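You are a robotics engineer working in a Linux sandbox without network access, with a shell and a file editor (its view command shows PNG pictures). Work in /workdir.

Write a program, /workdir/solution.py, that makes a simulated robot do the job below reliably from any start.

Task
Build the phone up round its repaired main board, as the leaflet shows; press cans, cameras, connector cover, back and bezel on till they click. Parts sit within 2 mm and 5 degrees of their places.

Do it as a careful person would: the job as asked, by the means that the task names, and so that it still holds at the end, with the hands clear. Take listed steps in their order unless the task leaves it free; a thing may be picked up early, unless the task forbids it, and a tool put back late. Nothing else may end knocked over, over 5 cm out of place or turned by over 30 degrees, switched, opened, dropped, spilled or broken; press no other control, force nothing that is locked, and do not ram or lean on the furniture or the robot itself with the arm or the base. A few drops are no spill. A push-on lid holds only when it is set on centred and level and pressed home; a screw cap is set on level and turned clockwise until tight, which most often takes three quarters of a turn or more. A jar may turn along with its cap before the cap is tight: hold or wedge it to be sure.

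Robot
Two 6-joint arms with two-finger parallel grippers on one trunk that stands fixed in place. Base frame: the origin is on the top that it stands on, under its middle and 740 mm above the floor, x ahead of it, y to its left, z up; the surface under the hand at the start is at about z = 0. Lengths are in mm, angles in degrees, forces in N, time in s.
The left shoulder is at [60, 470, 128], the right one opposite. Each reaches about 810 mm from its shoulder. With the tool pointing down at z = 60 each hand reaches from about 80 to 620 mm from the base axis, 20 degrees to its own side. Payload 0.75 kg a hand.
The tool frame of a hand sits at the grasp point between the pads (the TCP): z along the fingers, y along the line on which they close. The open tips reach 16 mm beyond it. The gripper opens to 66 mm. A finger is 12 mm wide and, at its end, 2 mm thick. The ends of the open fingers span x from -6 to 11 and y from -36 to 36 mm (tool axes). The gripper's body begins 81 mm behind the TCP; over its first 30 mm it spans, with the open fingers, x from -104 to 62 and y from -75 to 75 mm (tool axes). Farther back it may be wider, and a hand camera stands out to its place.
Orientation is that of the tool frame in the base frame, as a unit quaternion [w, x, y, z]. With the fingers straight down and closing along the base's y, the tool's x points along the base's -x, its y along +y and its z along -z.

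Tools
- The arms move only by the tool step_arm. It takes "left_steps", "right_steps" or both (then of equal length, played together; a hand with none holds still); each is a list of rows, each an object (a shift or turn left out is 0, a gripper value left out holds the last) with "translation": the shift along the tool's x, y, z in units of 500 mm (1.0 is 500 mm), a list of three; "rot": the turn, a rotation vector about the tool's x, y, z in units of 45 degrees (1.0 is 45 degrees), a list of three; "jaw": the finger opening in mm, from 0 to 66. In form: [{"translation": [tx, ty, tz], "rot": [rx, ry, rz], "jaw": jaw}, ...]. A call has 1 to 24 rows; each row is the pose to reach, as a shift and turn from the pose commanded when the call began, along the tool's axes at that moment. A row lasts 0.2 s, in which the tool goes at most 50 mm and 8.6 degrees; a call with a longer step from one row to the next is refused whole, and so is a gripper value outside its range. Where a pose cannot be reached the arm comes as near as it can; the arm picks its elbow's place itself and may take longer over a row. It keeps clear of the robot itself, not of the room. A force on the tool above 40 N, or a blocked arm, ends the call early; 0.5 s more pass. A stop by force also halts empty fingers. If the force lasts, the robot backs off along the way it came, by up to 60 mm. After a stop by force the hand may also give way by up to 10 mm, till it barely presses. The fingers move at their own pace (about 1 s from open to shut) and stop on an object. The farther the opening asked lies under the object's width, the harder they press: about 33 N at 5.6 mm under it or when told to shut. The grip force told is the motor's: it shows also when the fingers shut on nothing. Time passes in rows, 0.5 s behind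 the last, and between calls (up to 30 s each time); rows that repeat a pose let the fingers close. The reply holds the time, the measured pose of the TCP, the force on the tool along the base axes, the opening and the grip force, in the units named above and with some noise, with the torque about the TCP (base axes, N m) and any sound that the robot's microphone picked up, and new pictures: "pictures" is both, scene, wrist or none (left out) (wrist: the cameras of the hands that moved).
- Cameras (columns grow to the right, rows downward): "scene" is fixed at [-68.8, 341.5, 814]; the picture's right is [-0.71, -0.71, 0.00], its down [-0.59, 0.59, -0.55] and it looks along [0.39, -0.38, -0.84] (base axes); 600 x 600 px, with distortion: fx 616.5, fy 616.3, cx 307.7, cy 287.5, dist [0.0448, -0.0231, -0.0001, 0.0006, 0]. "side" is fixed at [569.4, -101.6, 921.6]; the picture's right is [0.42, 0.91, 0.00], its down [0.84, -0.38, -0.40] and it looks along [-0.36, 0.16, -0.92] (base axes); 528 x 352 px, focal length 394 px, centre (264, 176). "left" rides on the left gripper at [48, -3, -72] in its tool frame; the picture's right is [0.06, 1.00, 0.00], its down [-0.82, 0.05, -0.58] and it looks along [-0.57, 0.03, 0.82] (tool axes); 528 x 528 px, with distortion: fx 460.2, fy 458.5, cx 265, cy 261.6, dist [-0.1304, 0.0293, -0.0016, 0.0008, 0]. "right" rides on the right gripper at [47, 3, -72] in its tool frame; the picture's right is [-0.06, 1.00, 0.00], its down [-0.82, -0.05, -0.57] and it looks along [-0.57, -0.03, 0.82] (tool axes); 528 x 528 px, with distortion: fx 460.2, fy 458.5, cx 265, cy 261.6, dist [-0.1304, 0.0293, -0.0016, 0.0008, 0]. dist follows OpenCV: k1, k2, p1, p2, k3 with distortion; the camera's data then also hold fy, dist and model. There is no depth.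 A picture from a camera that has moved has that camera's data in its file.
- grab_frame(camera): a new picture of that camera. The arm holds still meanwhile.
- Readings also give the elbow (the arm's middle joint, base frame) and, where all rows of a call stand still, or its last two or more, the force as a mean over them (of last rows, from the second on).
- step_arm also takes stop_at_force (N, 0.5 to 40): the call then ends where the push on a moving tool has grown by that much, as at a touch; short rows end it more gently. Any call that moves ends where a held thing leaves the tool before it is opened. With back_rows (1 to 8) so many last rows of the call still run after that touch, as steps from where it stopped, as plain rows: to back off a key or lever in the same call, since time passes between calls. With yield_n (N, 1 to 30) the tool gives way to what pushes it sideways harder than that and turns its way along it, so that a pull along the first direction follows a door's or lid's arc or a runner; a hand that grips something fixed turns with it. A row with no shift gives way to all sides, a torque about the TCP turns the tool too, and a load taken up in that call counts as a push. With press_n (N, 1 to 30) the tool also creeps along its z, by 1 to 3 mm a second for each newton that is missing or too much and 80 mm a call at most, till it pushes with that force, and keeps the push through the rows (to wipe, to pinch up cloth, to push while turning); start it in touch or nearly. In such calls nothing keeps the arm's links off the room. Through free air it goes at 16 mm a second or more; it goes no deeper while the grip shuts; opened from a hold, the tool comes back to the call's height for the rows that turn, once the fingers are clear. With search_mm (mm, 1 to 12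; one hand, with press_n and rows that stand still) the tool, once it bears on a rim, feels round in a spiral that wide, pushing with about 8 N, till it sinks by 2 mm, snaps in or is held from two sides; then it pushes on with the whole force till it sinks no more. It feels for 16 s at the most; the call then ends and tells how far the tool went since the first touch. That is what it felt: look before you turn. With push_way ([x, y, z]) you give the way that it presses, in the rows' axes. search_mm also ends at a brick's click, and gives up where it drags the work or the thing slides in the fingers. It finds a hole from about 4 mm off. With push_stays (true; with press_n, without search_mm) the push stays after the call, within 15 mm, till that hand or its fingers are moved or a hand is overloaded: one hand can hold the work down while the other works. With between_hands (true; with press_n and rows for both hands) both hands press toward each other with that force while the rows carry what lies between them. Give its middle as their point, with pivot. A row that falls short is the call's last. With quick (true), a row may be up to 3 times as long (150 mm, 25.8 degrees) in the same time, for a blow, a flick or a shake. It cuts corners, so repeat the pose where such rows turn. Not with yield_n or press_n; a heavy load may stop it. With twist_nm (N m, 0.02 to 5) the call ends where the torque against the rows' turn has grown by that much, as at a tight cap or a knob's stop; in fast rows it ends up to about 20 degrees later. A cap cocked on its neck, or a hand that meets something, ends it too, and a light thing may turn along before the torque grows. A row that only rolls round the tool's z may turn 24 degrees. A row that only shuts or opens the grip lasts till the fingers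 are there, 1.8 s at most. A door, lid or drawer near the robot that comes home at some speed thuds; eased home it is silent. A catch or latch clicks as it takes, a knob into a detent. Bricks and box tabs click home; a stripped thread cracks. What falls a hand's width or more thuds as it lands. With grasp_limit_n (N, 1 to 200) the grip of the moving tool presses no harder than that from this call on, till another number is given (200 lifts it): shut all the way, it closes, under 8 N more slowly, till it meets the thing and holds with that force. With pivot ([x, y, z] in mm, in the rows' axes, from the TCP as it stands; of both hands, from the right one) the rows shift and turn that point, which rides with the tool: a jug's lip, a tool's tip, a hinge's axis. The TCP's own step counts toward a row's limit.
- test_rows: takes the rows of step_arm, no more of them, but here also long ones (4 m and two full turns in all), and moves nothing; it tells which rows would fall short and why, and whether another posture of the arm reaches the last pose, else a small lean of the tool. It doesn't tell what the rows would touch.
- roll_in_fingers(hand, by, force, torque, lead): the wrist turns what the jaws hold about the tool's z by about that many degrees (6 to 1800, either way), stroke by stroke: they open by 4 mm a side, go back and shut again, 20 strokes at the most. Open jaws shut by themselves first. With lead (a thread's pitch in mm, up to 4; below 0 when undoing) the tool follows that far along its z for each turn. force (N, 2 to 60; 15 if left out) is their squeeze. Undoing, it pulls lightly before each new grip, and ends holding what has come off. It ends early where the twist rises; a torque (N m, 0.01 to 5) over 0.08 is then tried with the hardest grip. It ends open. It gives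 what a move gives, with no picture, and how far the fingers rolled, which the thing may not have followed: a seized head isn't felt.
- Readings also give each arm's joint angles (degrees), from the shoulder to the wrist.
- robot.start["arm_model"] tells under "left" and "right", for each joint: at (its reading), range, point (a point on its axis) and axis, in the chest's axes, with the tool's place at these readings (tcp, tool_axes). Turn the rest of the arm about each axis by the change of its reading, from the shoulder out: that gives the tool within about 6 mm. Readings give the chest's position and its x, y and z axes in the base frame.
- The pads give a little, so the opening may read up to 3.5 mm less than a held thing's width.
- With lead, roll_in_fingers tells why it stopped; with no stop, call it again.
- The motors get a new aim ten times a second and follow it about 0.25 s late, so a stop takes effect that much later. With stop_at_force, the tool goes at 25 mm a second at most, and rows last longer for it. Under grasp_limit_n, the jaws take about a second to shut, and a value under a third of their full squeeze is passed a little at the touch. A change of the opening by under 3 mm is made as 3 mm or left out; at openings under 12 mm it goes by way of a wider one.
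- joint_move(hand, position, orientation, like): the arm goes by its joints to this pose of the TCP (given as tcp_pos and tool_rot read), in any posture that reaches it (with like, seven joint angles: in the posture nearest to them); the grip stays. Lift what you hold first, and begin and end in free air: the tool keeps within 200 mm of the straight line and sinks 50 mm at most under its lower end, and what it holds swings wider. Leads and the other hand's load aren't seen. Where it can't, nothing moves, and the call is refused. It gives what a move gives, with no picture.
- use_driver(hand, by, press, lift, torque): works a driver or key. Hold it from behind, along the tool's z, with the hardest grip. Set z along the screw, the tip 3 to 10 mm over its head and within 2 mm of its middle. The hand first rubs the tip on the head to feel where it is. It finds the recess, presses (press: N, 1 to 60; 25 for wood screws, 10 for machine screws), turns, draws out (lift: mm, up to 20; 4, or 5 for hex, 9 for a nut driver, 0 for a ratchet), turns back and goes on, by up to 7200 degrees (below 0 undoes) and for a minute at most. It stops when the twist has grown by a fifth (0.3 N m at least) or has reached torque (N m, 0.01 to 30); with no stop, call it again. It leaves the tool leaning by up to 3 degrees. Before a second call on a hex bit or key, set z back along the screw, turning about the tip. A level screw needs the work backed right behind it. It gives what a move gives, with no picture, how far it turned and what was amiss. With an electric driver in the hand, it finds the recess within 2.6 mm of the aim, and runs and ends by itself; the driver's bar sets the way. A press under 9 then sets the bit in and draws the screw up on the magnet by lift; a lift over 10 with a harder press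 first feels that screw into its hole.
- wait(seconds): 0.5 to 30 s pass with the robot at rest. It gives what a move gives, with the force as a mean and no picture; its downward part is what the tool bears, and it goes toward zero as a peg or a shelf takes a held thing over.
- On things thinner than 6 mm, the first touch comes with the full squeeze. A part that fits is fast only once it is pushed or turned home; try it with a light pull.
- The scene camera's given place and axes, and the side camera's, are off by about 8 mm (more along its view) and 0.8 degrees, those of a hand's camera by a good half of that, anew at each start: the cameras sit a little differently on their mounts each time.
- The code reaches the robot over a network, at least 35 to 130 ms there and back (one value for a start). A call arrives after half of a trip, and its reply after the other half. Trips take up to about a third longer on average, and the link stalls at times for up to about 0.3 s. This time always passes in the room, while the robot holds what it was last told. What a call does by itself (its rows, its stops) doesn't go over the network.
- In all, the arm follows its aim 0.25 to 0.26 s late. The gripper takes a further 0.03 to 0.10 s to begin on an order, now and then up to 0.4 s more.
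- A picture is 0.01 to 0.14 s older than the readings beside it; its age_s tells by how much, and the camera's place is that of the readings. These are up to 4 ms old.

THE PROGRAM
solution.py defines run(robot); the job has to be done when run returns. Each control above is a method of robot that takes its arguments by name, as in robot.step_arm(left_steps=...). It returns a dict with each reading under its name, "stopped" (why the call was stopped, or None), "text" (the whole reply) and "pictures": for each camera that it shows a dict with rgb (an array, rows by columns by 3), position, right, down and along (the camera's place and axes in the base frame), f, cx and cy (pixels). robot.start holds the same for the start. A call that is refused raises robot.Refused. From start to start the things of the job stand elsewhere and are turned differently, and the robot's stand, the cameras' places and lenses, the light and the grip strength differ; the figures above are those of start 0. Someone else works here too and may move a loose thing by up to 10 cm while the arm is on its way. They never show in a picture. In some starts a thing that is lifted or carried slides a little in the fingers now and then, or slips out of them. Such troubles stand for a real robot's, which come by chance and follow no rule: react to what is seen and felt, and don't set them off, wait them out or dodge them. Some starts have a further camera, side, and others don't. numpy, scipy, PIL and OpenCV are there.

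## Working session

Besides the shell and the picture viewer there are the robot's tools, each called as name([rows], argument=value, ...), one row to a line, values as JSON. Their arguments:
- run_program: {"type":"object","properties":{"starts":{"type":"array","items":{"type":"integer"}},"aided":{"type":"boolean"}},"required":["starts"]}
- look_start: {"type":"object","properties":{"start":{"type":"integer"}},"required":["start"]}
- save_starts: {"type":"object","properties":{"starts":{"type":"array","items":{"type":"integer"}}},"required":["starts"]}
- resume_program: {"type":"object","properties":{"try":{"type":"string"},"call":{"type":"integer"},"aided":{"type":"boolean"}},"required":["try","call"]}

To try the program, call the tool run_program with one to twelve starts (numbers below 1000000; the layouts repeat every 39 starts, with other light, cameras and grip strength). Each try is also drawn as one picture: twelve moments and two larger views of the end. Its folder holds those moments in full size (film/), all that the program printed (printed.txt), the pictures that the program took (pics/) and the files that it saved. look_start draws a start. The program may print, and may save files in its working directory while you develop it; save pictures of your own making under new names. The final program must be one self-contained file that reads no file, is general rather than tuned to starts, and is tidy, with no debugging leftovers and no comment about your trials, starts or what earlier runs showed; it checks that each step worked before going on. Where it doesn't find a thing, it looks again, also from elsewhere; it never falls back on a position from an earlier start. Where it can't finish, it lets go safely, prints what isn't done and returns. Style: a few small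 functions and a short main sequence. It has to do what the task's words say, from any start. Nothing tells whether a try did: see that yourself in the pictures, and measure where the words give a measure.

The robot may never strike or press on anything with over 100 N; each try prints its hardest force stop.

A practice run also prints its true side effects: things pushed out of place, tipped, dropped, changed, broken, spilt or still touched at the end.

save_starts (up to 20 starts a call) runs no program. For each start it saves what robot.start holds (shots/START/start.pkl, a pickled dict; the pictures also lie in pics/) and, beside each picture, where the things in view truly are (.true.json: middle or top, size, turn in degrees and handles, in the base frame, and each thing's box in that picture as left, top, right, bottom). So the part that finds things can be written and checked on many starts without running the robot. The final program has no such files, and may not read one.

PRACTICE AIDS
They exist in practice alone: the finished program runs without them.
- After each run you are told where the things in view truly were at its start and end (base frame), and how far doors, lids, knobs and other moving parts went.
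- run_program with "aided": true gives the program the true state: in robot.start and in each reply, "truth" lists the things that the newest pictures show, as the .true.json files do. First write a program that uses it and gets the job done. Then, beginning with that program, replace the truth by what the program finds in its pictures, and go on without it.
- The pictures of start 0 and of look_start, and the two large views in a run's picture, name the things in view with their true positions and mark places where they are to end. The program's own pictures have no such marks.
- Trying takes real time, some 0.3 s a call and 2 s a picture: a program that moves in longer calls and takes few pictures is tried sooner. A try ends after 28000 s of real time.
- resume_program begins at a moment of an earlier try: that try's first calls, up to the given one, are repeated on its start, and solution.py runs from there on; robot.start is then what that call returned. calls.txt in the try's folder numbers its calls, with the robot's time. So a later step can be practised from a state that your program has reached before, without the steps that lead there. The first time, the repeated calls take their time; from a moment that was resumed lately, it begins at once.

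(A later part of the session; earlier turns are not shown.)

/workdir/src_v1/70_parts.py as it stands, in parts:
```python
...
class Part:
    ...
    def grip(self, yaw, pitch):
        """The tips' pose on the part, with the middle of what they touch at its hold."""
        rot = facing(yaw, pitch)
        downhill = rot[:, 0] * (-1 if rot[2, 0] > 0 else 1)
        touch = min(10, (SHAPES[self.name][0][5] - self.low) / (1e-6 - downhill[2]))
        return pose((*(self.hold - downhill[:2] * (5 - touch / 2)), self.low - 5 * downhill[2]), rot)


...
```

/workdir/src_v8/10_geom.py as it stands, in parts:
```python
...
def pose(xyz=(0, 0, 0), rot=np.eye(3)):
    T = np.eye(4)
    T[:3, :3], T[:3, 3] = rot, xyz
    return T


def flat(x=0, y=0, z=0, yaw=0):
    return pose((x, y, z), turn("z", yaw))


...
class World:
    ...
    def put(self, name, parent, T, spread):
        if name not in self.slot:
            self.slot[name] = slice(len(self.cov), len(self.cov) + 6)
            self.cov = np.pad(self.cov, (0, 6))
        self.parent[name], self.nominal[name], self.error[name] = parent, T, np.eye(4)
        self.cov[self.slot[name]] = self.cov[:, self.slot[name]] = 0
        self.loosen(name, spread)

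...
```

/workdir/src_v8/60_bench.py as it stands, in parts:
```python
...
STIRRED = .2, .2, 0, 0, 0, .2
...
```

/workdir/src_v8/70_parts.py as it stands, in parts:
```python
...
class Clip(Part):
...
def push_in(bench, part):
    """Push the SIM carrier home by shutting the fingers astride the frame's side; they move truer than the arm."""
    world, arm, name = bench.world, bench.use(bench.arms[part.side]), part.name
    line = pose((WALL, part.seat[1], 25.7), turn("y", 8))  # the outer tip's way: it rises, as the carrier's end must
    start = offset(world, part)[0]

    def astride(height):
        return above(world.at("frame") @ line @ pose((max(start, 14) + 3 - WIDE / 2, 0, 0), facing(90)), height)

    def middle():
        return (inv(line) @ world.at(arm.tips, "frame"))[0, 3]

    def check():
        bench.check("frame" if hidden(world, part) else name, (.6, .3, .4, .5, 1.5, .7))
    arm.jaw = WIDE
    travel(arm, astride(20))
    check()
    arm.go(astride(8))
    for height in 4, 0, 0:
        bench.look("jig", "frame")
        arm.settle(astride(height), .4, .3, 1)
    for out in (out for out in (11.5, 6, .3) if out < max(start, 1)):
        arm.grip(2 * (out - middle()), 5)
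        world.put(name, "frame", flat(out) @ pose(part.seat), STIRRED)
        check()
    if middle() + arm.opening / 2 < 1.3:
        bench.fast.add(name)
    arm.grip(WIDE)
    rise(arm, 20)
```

```bash
cd /workdir && cat src/60_bench.py src/65_find.py; cat dev/st7.py; cat dev/log.py
```

```text
# ---------------------------------------------------------------- the bench

SEEN = .45  # the share of a thing's edges that must meet the picture
# The middle of the stretch of table that is searched for each, at the height of what shows of it.
BASES = {"jig": (300, 0, 22), "left mat": (300, 200, 10), "right mat": (300, -200, 10)}
# Spreads of a pose: along x, y and z, then about them.
ROUGH = 40, 40, .3, .05, .05, 10
LAID = .7, .7, .1, .3, .3, 1.5
STIRRED = .2, .2, 0, 0, 0, .2
NUDGED = .6, .6, 0, 0, 0, .5
SLID = .2, .2, 1.5, 2, 2, .5


def facing(yaw, pitch=0):
    """Fingers down, turned about the vertical and leaning about the line on which they close."""
    return turn("z", yaw) @ turn("y", pitch) @ DOWN


class Bench:
    """The arms and all that is known of the things before them."""

    def __init__(self, robot):
        self.robot, self.world, self.bodies = robot, World(), {}
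        self.arms = {side: Arm(robot, self.world, side) for side in SIGN}
        self.arm, self.view = self.arms["left"], None  # the one at work, and its newest picture
        self.fast = set()  # the parts that have been pushed home
        self.tried = []  # the unusual grips that have been used
        self.add("jig", JIG, None, np.eye(4), np.zeros(6))
        self.add("frame", FRAME, "jig", np.eye(4), (.4, .4, .1, .1, .1, .3))
        for side, (_, rests) in RESTS.items():
            self.add(side + " mat", MATS[side], None, np.eye(4), np.zeros(6))
            for name, rest in rests.items():
                self.add(name, BODIES[name], side + " mat", flat(*rest[:2], REST_TOP), LAID)

    def add(self, name, body, parent, T, spread):
        self.bodies[name] = body
        self.world.put(name, parent, T, spread)

    def use(self, arm):
        """Work with this arm from now on, with the other out of its way."""
        if arm is not self.arm:
            self.arm.park()
        self.arm = arm
        return arm

    def nearest(self, point):
        return min(self.arms.values(), key=lambda arm: norm(arm.shoulder - point[:2]))

    def under(self, name):
        """The things on which this one rests, from the bottom up, and itself."""
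        return [other for other, _ in self.world.chain(name)[1:]]

    def sunk(self, points, but):
        """How deep each point lies in the things on the bench, apart from one."""
        depth = -points[:, 2]
        for name in self.bodies.keys() - self.upon(but):
            body, local = self.bodies[name], carry(inv(self.world.at(name)), points)
            depth = np.maximum(depth, body.tops[body.at(local[:, :2])] - local[:, 2])
        return depth

    def upon(self, name):
        """This thing and all that it carries."""
        return [other for other in self.bodies if name in dict(self.world.chain(other))]

    def fit(self, name, T=None, doubt=None):
        """Fit a thing to the newest picture, by default from where it is thought to be."""
        camera = self.arm.camera
        scene = {other: (body, self.world.at(other, camera)) for other, body in self.bodies.items()}
        if T is None:
            T, doubt = scene[name][1], self.world.doubt(name, camera)
        scene.update({other: (self.bodies[other], T @ self.world.at(other, name)) for other in self.upon(name)})
        fits = [self.view.edges(self.bodies[name], T, scene.values(), gleam).fit(T, doubt) for gleam in GLEAMS]
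        return max(fits, key=lambda fit: np.nan_to_num(fit.share))

    def refit(self, name, rough, spread):
        """Fit a thing from a rough pose in the base frame."""
        first = self.fit(name, inv(self.world.at(self.arm.camera)) @ rough, np.diag(np.square(spread)))
        return self.fit(name, first.pose, np.diag(np.square(spread) / 16))

    def look(self, *names):
        """Correct the poses of these things by a new picture. Tells which of them were seen, and how well."""
        self.view, seen = self.arm.see(), {}
        for name in names:
            fit = self.fit(name)
            if fit.share < .8 and name not in BASES:
                fit = self.follow(name, fit)
            if fit.share > SEEN:
                self.world.correct(name, self.arm.camera, fit)
                seen[name] = fit.share
        return seen

    def check(self, name, spread):
        """Make sure that a thing lies where it is thought to, within about this spread."""
        for below in self.under(name)[1:-1]:
            self.world.loosen(below, STIRRED)
        self.world.loosen(name, spread)
        if name not in self.look(*self.under(name)):
            raise Trouble(f"the {name} is not where it should be")

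    def follow(self, name, fit):
        """A better fit, if a held part has slid down between the fingers or a lying one has been nudged."""
        world, camera = self.world, self.arm.camera
        held = world.parent[name] == self.arm.tips
        spread = SLID if held else NUDGED
        moved = self.fit(name, world.at(name, camera), world.doubt(name, camera) + np.diag(np.square(spread)))
        if moved.share > max(fit.share + .13, SEEN) and (moved.move[2] < -.6 or not held):
            world.loosen(name, spread)
            return moved
        return fit

    def pattern(self, name):
        return plan_of([(self.bodies[other], self.world.at(other, name)) for other in self.upon(name)])

    def overlook(self):
        """Rough places of the jig and the mats, from the scene camera; an arm may hide one in either picture."""
        replies = self.robot.start, self.robot.grab_frame(camera="scene")
        views = [View(reply["pictures"]["scene"]) for reply in replies]
        for name, middle in BASES.items():
            found = best_of(find for view in views for find in view.spot(view.given, self.pattern(name), middle, 220))
            self.world.put(name, None, level(found), ROUGH)

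    def vantages(self, point, distance):
        """Turn the camera on a point, from one side after another."""
        for yaw in np.array([55, 18, 88]) * SIGN[self.arm.side]:
            for pitch in 10, 0, -10, -20, -30:
                rot = facing(yaw, pitch)
                q = self.arm.angles(pose(point - rot @ (np.array([-.33, 0, .94]) * distance - (-45, 0, 89)), rot))
                if q is not None and q[2] > 42:
                    self.arm.swing(q)
                    yield
                    break

    def recognise(self, name, middle):
        """The best fit of the jig or a mat round a point in a new picture, if there is any."""
        self.view = self.arm.see()
        finds = ranked(self.view.spot(self.world.at(self.arm.camera), self.pattern(name), middle, 120))[:3]
        fits = [(score, self.refit(name, level(found), (5, 5, 10, 3, 3, 3))) for score, found in finds]
        return best_of([(0, None), *((score + fit.share, fit) for score, fit in fits if fit.share > SEEN)])

    def survey(self, name):
        """Find the jig or a mat with the hand's camera: round its rough place, else in its stretch of table."""
        world, camera = self.world, self.arm.camera
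        for middle in carry(world.at(name), (0, 0, BASES[name][2])), np.array(BASES[name]):
            for _ in self.vantages(middle, 260):
                if fit := self.recognise(name, middle):
                    miss = untwist(inv(fit.pose) @ world.at(name, camera))
                    if miss @ solve(world.doubt(name, camera) + np.eye(6), miss) > 16:
                        world.put(name, None, level(world.at(camera) @ fit.pose), ROUGH)
                    return world.correct(name, camera, fit)
        raise Trouble(f"the {name} was not found")

    def recheck(self, name):
        """Search for the jig or a mat if it no longer shows in its place, though a fallen part may just hide it."""
        if not any(self.look(name) for _ in self.vantages(self.world.at(name)[:3, 3], 260)):
            with suppress(Trouble):
                self.survey(name)

    def gauge_fingers(self):
        """Look at the half-shut fingers over one part of the mat after another, till they stand out from it."""
        arm, mat = self.arm, self.world.at(self.arm.side + " mat")
        arm.grip(30)
        for point in carry(mat, [(0, 0, 0), (45, 0, 0), (0, 70, 0)]):
            if any(arm.see_fingers(arm.picture()) for _ in self.vantages(point, 260)):
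                return arm.grip(WIDE)
        raise Trouble("the fingers were not made out")

    def get_to_know(self):
        """Find everything, and learn how each arm truly stands to it."""
        for arm in self.arms.values():
            arm.swing(PARKED)
        self.overlook()
        for side in "right", "left":
            self.use(self.arms[side])
            self.survey(side + " mat")
            self.gauge_fingers()
            self.survey("jig")
            self.check("frame", STIRRED)


# ---------------------------------------------------------------- looking for a part that has got away

SURE = .58  # the share of its edges that must meet the picture


def grain(plan):
    """How strong the edge at each cell is and which way it runs, whichever of its sides is the lighter."""
    dx, dy = (cv2.Sobel(np.sqrt(plan), -1, *axis) / 8 for axis in ((1, 0), (0, 1)))
    return np.dstack([(dx * dx - dy * dy).sum(2), (2 * dx * dy).sum(2)]) / (dx * dx + dy * dy + .07).sum(2)[..., None]


def lookalikes(view, camera, body, middle, last):
    """Flat poses round a point at which the picture has a body's edges and colours, each with its likeness.

    Of turns that look alike, the one nearest to its last pose wins."""
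    cell = np.clip(body.half.min() / 12, .55, 2)
    size = fft.next_fast_len(int((220 + 2 * norm(body.half)) / cell), True)
    grid = lattice(np.full(2, size), cell) + np.float32(middle)
    stamp = lattice(np.full(2, 2 * int(norm(body.half) / cell) + 1), cell)
    uv = view.pixels(carry(inv(camera), grid))
    plan = view.sample(uv, cell)

    def spectrum(*layers):
        return fft.rfft2(np.float32(np.dstack(layers)).transpose(2, 0, 1), (size, size))
    picture = spectrum(grain(plan) * view.shows(uv)[..., None], tints(plan), np.square(tints(plan)).sum(2))
    likeness = []
    for yaw in range(0, 360, 6):
        shape = body.at(carry(flat(yaw=-yaw), stamp)[..., :2])
        painted = cv2.GaussianBlur(np.float32(np.where(shape[..., None], body.colours[shape], TABLE)), (0, 0), .8)
        lines, colours, area = grain(painted), tints(painted), (shape[..., None] > 0) / (shape > 0).sum()
        both = picture * spectrum(lines / norm(lines, axis=2).sum(), -2 * colours * area, area).conj()
        unlike = fft.irfft2(both[2:].sum(0), (size, size)) + (np.square(colours) * area).sum()
        likeness.append(fft.irfft2(both[:2].sum(0), (size, size)) - .5 * np.sqrt(unlike.clip(0))
                        + .05 * np.cos(np.radians(yaw - yaw_of(last))))
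    likeness = np.float32(likeness)[:, :-len(stamp), :-len(stamp)]
    best, grid = likeness.max(0), grid[len(stamp) // 2:, len(stamp) // 2:]
    return [(best[i, j], flat(*grid[i, j], 6 * likeness[:, i, j].argmax()))
            for i, j in np.argwhere(best == cv2.dilate(best, np.ones((13, 13))))]


def resting(bench, name, T):
    """The pose in which a part, at this place and turn, lies on what is under it."""
    body = BODIES[name]
    foot = lattice(((2 * body.half - 3) / 1.3 + 1).astype(int), 1.3).reshape(-1, 3)
    foot = foot[body.at(foot[:, :2]) > 0]
    a, b, z = linprog((0, 0, 1), -(foot + (0, 0, 1)), -bench.sunk(carry(level(T), foot), name),
                      bounds=[(-.8, .8), (-.8, .8), (0, None)]).x
    return level(T) @ pose((0, 0, z), Rotation.align_vectors([(-a, -b, 1)], [(0, 0, 1)])[0].as_matrix())


def lying(T):
    """The spread of a fallen part's pose; a slanting one is less sure."""
    slant = min(tilt_of(T), 10)
    return 1.5 + slant / 5, 1.5 + slant / 5, .5 + slant / 5, 2 + slant / 2, 2 + slant / 2, 5


def sightings(bench, name, middle, last):
    """Poses, best first, at which the newest picture may show a part lying round a point."""
    body, camera, scored = BODIES[name], bench.world.at(bench.arm.camera), []
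    finds = [find for height in (8, 28) for find in lookalikes(bench.view, camera, body, (*middle[:2], height), last)]
    for likeness, T in ranked(finds)[:8]:
        ray = (T - camera)[:3, 3]
        for _ in range(3):
            T = flat(*ray * (resting(bench, name, T)[2, 3] + body.tops[1] - T[2, 3]) / ray[2]) @ T
        T = resting(bench, name, T)
        fit = bench.refit(name, T, lying(T))
        if fit.share > SURE:
            scored.append((fit.share + likeness, camera @ fit.pose))
    return [T for _, T in ranked(scored)]


def confirm(bench, part, T):
    """Whether closer looks from two sides bear out that a part lies at this pose; if so, it is noted there."""
    world, name, votes = bench.world, part.name, 0
    ground = min(("frame", "left mat", "right mat"), key=lambda other: norm((world.at(other) - T)[:2, 3]))
    world.put(name, ground, inv(world.at(ground)) @ T, lying(T))
    for _ in bench.vantages(T[:3, 3], 135 + part.body.half.max()):
        votes += 1 if bench.look(*bench.under(name)).get(name, 0) > part.sure else -1
        if abs(votes) == 2:
            break
    rest = resting(bench, name, world.at(name))
    if tilt_of(rest) < 1 and norm(gap(world.at(name), rest)[2:5] / (1.5, 4, 4)) < 1:
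        world.put(name, ground, inv(world.at(ground)) @ rest, LAID)
    return votes > 0


def find(bench, part):
    """Look for a part where it was last known, then round there, then all over the bench."""
    world, last = bench.world, bench.world.at(part.name)
    bench.use(bench.nearest(last[:3, 3]))
    if world.parent[part.name] and confirm(bench, part, last):
        return
    for T in last, *(world.at(base) for base in sorted(BASES, key=lambda base: norm(world.at(base) - last))):
        bench.use(bench.nearest(T[:3, 3]))
        for _ in bench.vantages((*T[:2, 3], 8), 210):
            bench.look(*BASES)
            if any(confirm(bench, part, seen) for seen in sightings(bench, part.name, T[:3, 3], last)[:2]):
                return
    raise Hopeless(f"the {part.name} was not found")
from head import *
import pickle
line = pose((WALL, -42.2, 25.7), turn("y", 8))
for f in sorted(sum([glob.glob(f'/workdir/runs/{r}_*/looks.pkl') for r in sys.argv[1:]],[])):
    L=pickle.load(open(f,'rb')); out=[]; seen=set()
    for k in L[::-1]:
        if k.get('side')!='right' or k['no'] in seen or k['name'] not in ('SIM carrier','frame'): continue
        F=inv(k['scene']['frame']); m=(inv(line)@F@k['tips'])[:3,3]
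        if abs(m[2])<8 and abs(m[1])<2 and 20<k['opening']<62 and -20<m[0]<0:
            seen.add(k['no']); s=(F@k['pose'])[0,3]-19.3 if k['name']=='SIM carrier' else np.nan
            out.append('finger %.1f (mid %.1f) sim %.1f/%.2f'%(m[0]+k['opening']/2,m[0],s,k['share']))
    print(f[14:26],' | '.join(out[::-1]))


import pickle, time, os, copy
np.set_printoptions(precision=2,suppress=True,linewidth=200)
LOG=[]; SHOTS=[0]
def dump(): pickle.dump(LOG, open('log.pkl','wb')); pickle.dump(LOOKS, open('looks.pkl','wb'))
def _draw(view,edges,fit,tag):
    if not hasattr(view,'canvas'):
        view.canvas=cv2.resize(np.clip(255*(view.rgb.clip(0)/255.)**0.65,0,255).astype(np.uint8),None,fx=2,fy=2,interpolation=cv2.INTER_CUBIC); SHOTS[0]+=1; view.no=SHOTS[0]
    if len(edges.points)>1:
        uv,n,_=edges.project(fit.pose); d,w=edges.offsets(uv,n,2.5)
        for p,dd,ww in zip(uv,d,w):
            q=tuple(np.round((p+.5)*2-.5).astype(int)); col=(0,255,0) if ww>.1 and abs(dd)<.6 else (255,255,0) if ww>.1 and abs(dd)<1.2 else (255,0,0)
            cv2.rectangle(view.canvas,q,(q[0]+1,q[1]+1),col,-1)
    cv2.imwrite('v%03d.jpg'%view.no,view.canvas[::-1,::-1,::-1],[1,88])
_efit=Edges.fit; TAG=['fingers']; LOOKS=[]; PICS=[0]
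def _report(f,t):
    _draw(f.edges.view,f.edges,f,TAG[0])
    print('  v%03d %-16s n%4d share %.2f'%(f.edges.view.no,TAG[0],len(f.edges.points),f.share),f.move,'sd',np.sqrt(np.diag(f.doubt))[[0,1,2,5]],'%.1fs'%t,'g%d'%f.k)
KK=[0]
def _fit(self,T,doubt):
    f=_efit(self,T,doubt); f.edges=self; f.doubt=doubt; f.k=KK[0]; KK[0]+=1
    if TAG[0]=='fingers': _report(f,0)
    return f
Edges.fit=_fit
_bfit=Bench.fit
def _bf(self,name,*a):
    view,arm=self.view,self.arm; TAG[0]=name; KK[0]=0; t=time.process_time(); f=_bfit(self,name,*a); _report(f,time.process_time()-t); TAG[0]='fingers'
    LOOKS.append(dict(no=view.no,pic=view.pic,side=arm.side,name=name,scene={o:self.world.at(o,arm.camera) for o in self.bodies},doubt=f.doubt,pose=f.pose,share=f.share,clear=cv2.imencode('.png',view.clear)[1],camera=self.world.at(arm.camera),tips=self.world.at(arm.tips,arm.camera),opening=arm.opening))
    return f
Bench.fit=_bf
_pic=Arm.picture
def _pc(self):
    v=_pic(self); PICS[0]+=1; v.pic=PICS[0]; return v
Arm.picture=_pc
def snap(b,arm,tag=''):
    v=arm.see(); _draw(v,Edges(v,np.eye(4),np.zeros((0,3)),np.zeros((0,3)),None),None,tag); print('  v%03d snap'%v.no,tag)
    LOOKS.append(dict(no=v.no,pic=v.pic,name=tag,scene={o:b.world.at(o,arm.camera) for o in b.bodies},camera=b.world.at(arm.camera)))
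_settle=Arm.settle
def _st(self,goal,*a,**k):
    t=self.reply['clock']; m0=gap(self.world.at(self.tips),goal); r=_settle(self,goal,*a,**k)
    print('  settle','%.0fs'%(self.reply['clock']-t),m0,'->',gap(self.world.at(self.tips),goal)); return r
Arm.settle=_st
_take=Arm.take; CALLS=[0]
def _tk(self,reply):
    _take(self,reply)
    known=('clock','left','right','chest','stops so far','stopped')
    extra=[l for l in reply.get('text','').split('\n') if not l.startswith(known)]
    if extra or reply.get('stopped'): print('  !! t=%.1f'%reply['clock'],(reply.get('stopped') or '')[:90],extra)
_arr=Arm.arrive
def _ar(self,aim,reply):
    try: _arr(self,aim,reply)
    finally: LOG.append(dict(t=reply['clock'],side=self.side,q=self.q,aim=aim,tips=self.world.at(self.tips),F=reply[self.side+'_force'],M=reply[self.side+'_moment'],o=self.opening,gf=reply[self.side+'_gripper_force']))
Arm.arrive=_ar
Arm.take=_tk
def keep(b,tag):
    r=b.robot; b.robot=None
    for a in b.arms.values(): a.robot=None
    pickle.dump((b.world.__dict__,{s:{k:v for k,v in a.__dict__.items() if k!='world'} for s,a in b.arms.items()}),open(f'state_{tag}.pkl','wb'))
    b.robot=r
    for a in b.arms.values(): a.robot=r
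    print('== kept',tag,'at t=',max(a.reply['clock'] for a in b.arms.values()))
def quiet(run):
    import io,contextlib,traceback
    def go(robot):
        buf=open('full.txt','w')
        with contextlib.redirect_stdout(buf):
            try: run(robot)
            except Exception: traceback.print_exc(file=buf)
        buf.close(); dump()
        print(''.join(l for l in open('full.txt') if not l.startswith(('  v','  settle','==','  ok','  !!'))))
    return go

def now(b): return max(a.reply['clock'] for a in b.arms.values())
def _wrap(fn,after):
    f=globals()[fn]
    def g(b,*a,**k):
        print('== %s t=%.0f'%(fn,now(b)),getattr(a[0],'name',a[0]),b.arm.side)
        r=f(b,*a,**k); after(b,r,*a); return r
    globals()[fn]=g
def _a_pick(b,r,part,grip): print('  ok held',part.name,b.arm.opening,untwist(b.world.at(b.arm.tips,part.name))[:3],'tilt %.0f'%(180-tilt_of(b.world.at(b.arm.tips))))
def _a_pinch(b,r,part,grip):
    if not r: print('regrip',part.name,b.arm.opening,gap(grip,b.world.at(b.arm.tips,part.name))[:3])
def _a_place(b,r,part,host,seat): print('  ok' if seated(b.world,part) else 'BAD','placed',part.name,'on',host,untwist(inv(seat)@b.world.at(part.name,host)))
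def _a_press(b,r,part): print('  ok' if part.name in b.fast else 'BAD','pressed',part.name,b.arm.side,PUSH,offset(b.world,part))
def _a_push(b,r,part): print('  ok' if part.name in b.fast else 'BAD','pushed',offset(b.world,part))
def _a_choose(b,r,part):
    if abs(r[1][2,3]+5*-abs(r[1][2,0])-part.body.tops[1]+part.depth)>.3 or r[0].side!=part.side: print('grip',part.name,r[0].side,r[1][:3,3],'yaw %.0f lean %.0f'%(yaw_of(r[1]),180-tilt_of(r[1])),r[2][0])
def _a_square(b,r,part): print('  ok','squared',part.name,b.arm.side,offset(b.world,part))
def _a_drag(b,r,part): print('  ok' if seated(b.world,part) else 'BAD','dragged',part.name,b.arm.side,offset(b.world,part))
def _a_confirm(b,r,part,T): name=part.name; print('confirm',name,r,T[:3,3].round(),'->',b.world.at(name)[:3,3].round(1),'tilt %.0f t=%.0f'%(tilt_of(b.world.at(name)),now(b)))
for _n,_f in dict(pick=_a_pick,pinch=_a_pinch,place=_a_place,press=_a_press,push_in=_a_push,choose_grip=_a_choose,confirm=_a_confirm,drag=_a_drag,square=_a_square,spin=_a_square,slide_in=lambda *a:0,recover=lambda *a:0).items(): _wrap(_n,_f)
_push=Arm.push; PUSH=[0,0,0]
def _ps(self,q,force):
    at=self.reached(q); _push(self,q,force); print('  v push',force,gap(at,self.world.at(self.tips))[:3],self.reply[self.side+'_force'])
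    if norm(force): PUSH[:]=int(norm(force)),int(q[2]),int(round(180-tilt_of(at)))
Arm.push=_ps
_fs=Bench.follow
def _fs2(self,name,fit):
    r=_fs(self,name,fit)
    if r is not fit: print('  ok slid' if self.world.parent[name]==self.arm.tips else '  ok nudged',name,r.move,'%.2f->%.2f'%(fit.share,r.share))
    return r
Bench.follow=_fs2
```

```bash
cd /workdir/dev && python3 st7.py 055 054 052 2>&1 | cut -c1-220
```

```text
052_start101 finger 7.7 (mid -12.4) sim 7.6/0.83 | finger 0.5 (mid -12.2) sim nan/0.66
052_start108 finger 7.4 (mid -13.7) sim 7.0/0.68 | finger 0.3 (mid -13.5) sim nan/0.67
052_start110 finger 5.6 (mid -13.9) sim 5.2/0.80 | finger 1.1 (mid -13.9) sim nan/0.65
052_start73/ finger 7.2 (mid -12.4) sim 6.7/0.94 | finger -0.2 (mid -12.4) sim nan/0.68
052_start74/ finger 7.1 (mid -12.4) sim 6.8/0.81 | finger 0.9 (mid -12.7) sim nan/0.61
052_start75/ finger 6.6 (mid -13.2) sim 6.3/0.85 | finger 0.2 (mid -13.6) sim nan/0.67
052_start76/ finger 8.0 (mid -12.4) sim 7.7/0.85 | finger 0.2 (mid -12.4) sim nan/0.62
052_start77/ finger 6.8 (mid -13.4) sim 6.4/0.72 | finger 0.6 (mid -13.6) sim nan/0.67
052_start78/ finger 6.6 (mid -13.2) sim 6.6/0.86 | finger 0.8 (mid -13.0) sim nan/0.63
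052_start88/ finger 7.5 (mid -13.5) sim 7.0/0.83 | finger -0.1 (mid -13.7) sim nan/0.62
052_start90/ finger 6.9 (mid -14.1) sim 6.5/0.84 | finger 1.0 (mid -13.9) sim nan/0.66
052_start99/ finger 8.4 (mid -12.6) sim 8.2/0.64 | finger -0.2 (mid -13.8) sim nan/0.66
054_start79/ finger 8.1 (mid -12.9) sim 7.7/0.84 | finger 0.7 (mid -12.8) sim nan/0.69
054_start80/ finger 7.8 (mid -13.3) sim 7.5/0.79 | finger 0.3 (mid -13.4) sim nan/0.67
054_start81/ finger 8.1 (mid -11.9) sim 7.8/0.84 | finger 0.5 (mid -12.1) sim nan/0.65
054_start82/ finger 5.8 (mid -14.0) sim 5.6/0.74 | finger 0.9 (mid -13.2) sim nan/0.63
054_start83/ finger 6.4 (mid -12.7) sim 6.8/0.45
054_start84/ 
054_start85/ finger 6.6 (mid -12.8) sim 6.3/0.85 | finger 0.4 (mid -12.6) sim nan/0.64
054_start86/ finger 6.5 (mid -13.0) sim 6.9/0.32 | finger 2.9 (mid -15.1) sim nan/0.65 | finger -0.3 (mid -16.0) sim nan/0.66
054_start87/ finger 7.9 (mid -12.2) sim 7.6/0.72 | finger 0.2 (mid -12.4) sim nan/0.68
054_start89/ finger 7.7 (mid -13.7) sim 7.4/0.86 | finger -0.1 (mid -14.0) sim nan/0.64
054_start91/ finger 7.8 (mid -11.7) sim 7.4/0.84 | finger 0.6 (mid -11.8) sim nan/0.66
054_start92/ finger 7.2 (mid -12.6) sim 7.1/0.83 | finger -0.1 (mid -12.6) sim nan/0.69
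055_start54/ finger 11.9 (mid -12.3) sim 11.6/0.80 | finger 5.6 (mid -12.5) sim nan/0.72 | finger 0.0 (mid -12.1) sim nan/0.73
055_start75/ finger 12.2 (mid -13.3) sim 11.7/0.82 | finger 6.3 (mid -13.2) sim nan/0.72 | finger 0.3 (mid -13.3) sim nan/0.74
055_start78/ finger 11.9 (mid -12.1) sim 10.6/0.84 | finger 5.9 (mid -12.1) sim nan/0.71 | finger 0.2 (mid -11.8) sim nan/0.71
055_start79/ finger 11.8 (mid -12.3) sim 10.8/0.43 | finger 6.9 (mid -15.6) sim nan/0.73 | finger 0.8 (mid -15.9) sim nan/0.72
055_start83/ finger 12.5 (mid -11.6) sim 8.8/0.68 | finger 6.4 (mid -11.7) sim nan/0.77 | finger 1.2 (mid -10.9) sim nan/0.76
055_start84/ finger 12.5 (mid -13.0) sim 9.9/0.68 | finger 5.3 (mid -14.2) sim nan/0.68 | finger 0.8 (mid -14.2) sim nan/0.71
055_start86/ finger 10.6 (mid -13.5) sim 10.2/0.69 | finger 6.5 (mid -13.2) sim nan/0.75 | finger 0.7 (mid -13.0) sim nan/0.75
055_start92/ finger 11.7 (mid -12.7) sim 9.8/0.66 | finger 6.1 (mid -12.9) sim nan/0.73 | finger 0.4 (mid -12.7) sim nan/0.76
```

```bash
cd /workdir && python3 - <<'E'
p='src/70_parts.py'; s=open(p).read()
s=s.replace('''(11.5, 6, .3) if out < max(start, 1)):
        arm.grip(2 * (out - middle()), 5)
        world.put(name, "frame", flat(out) @ pose(part.seat), STIRRED)
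''','''(13, 6, .3) if out < max(start, 1)):
        arm.grip(2 * (out - middle()), 5)
        world.put(name, "frame", flat(out) @ pose(part.seat), (1.8, .2, 0, 0, 0, .2))  # it may run on by itself
''')
open(p,'w').write(s)
E
diff src_v8/70_parts.py src/70_parts.py; ./mk.sh e26
```

```text
358c358
<     for out in (out for out in (11.5, 6, .3) if out < max(start, 1)):
---
>     for out in (out for out in (13, 6, .3) if out < max(start, 1)):
360c360
<         world.put(name, "frame", flat(out) @ pose(part.seat), STIRRED)
---
>         world.put(name, "frame", flat(out) @ pose(part.seat), (1.8, .2, 0, 0, 0, .2))  # it may run on by itself
built
```

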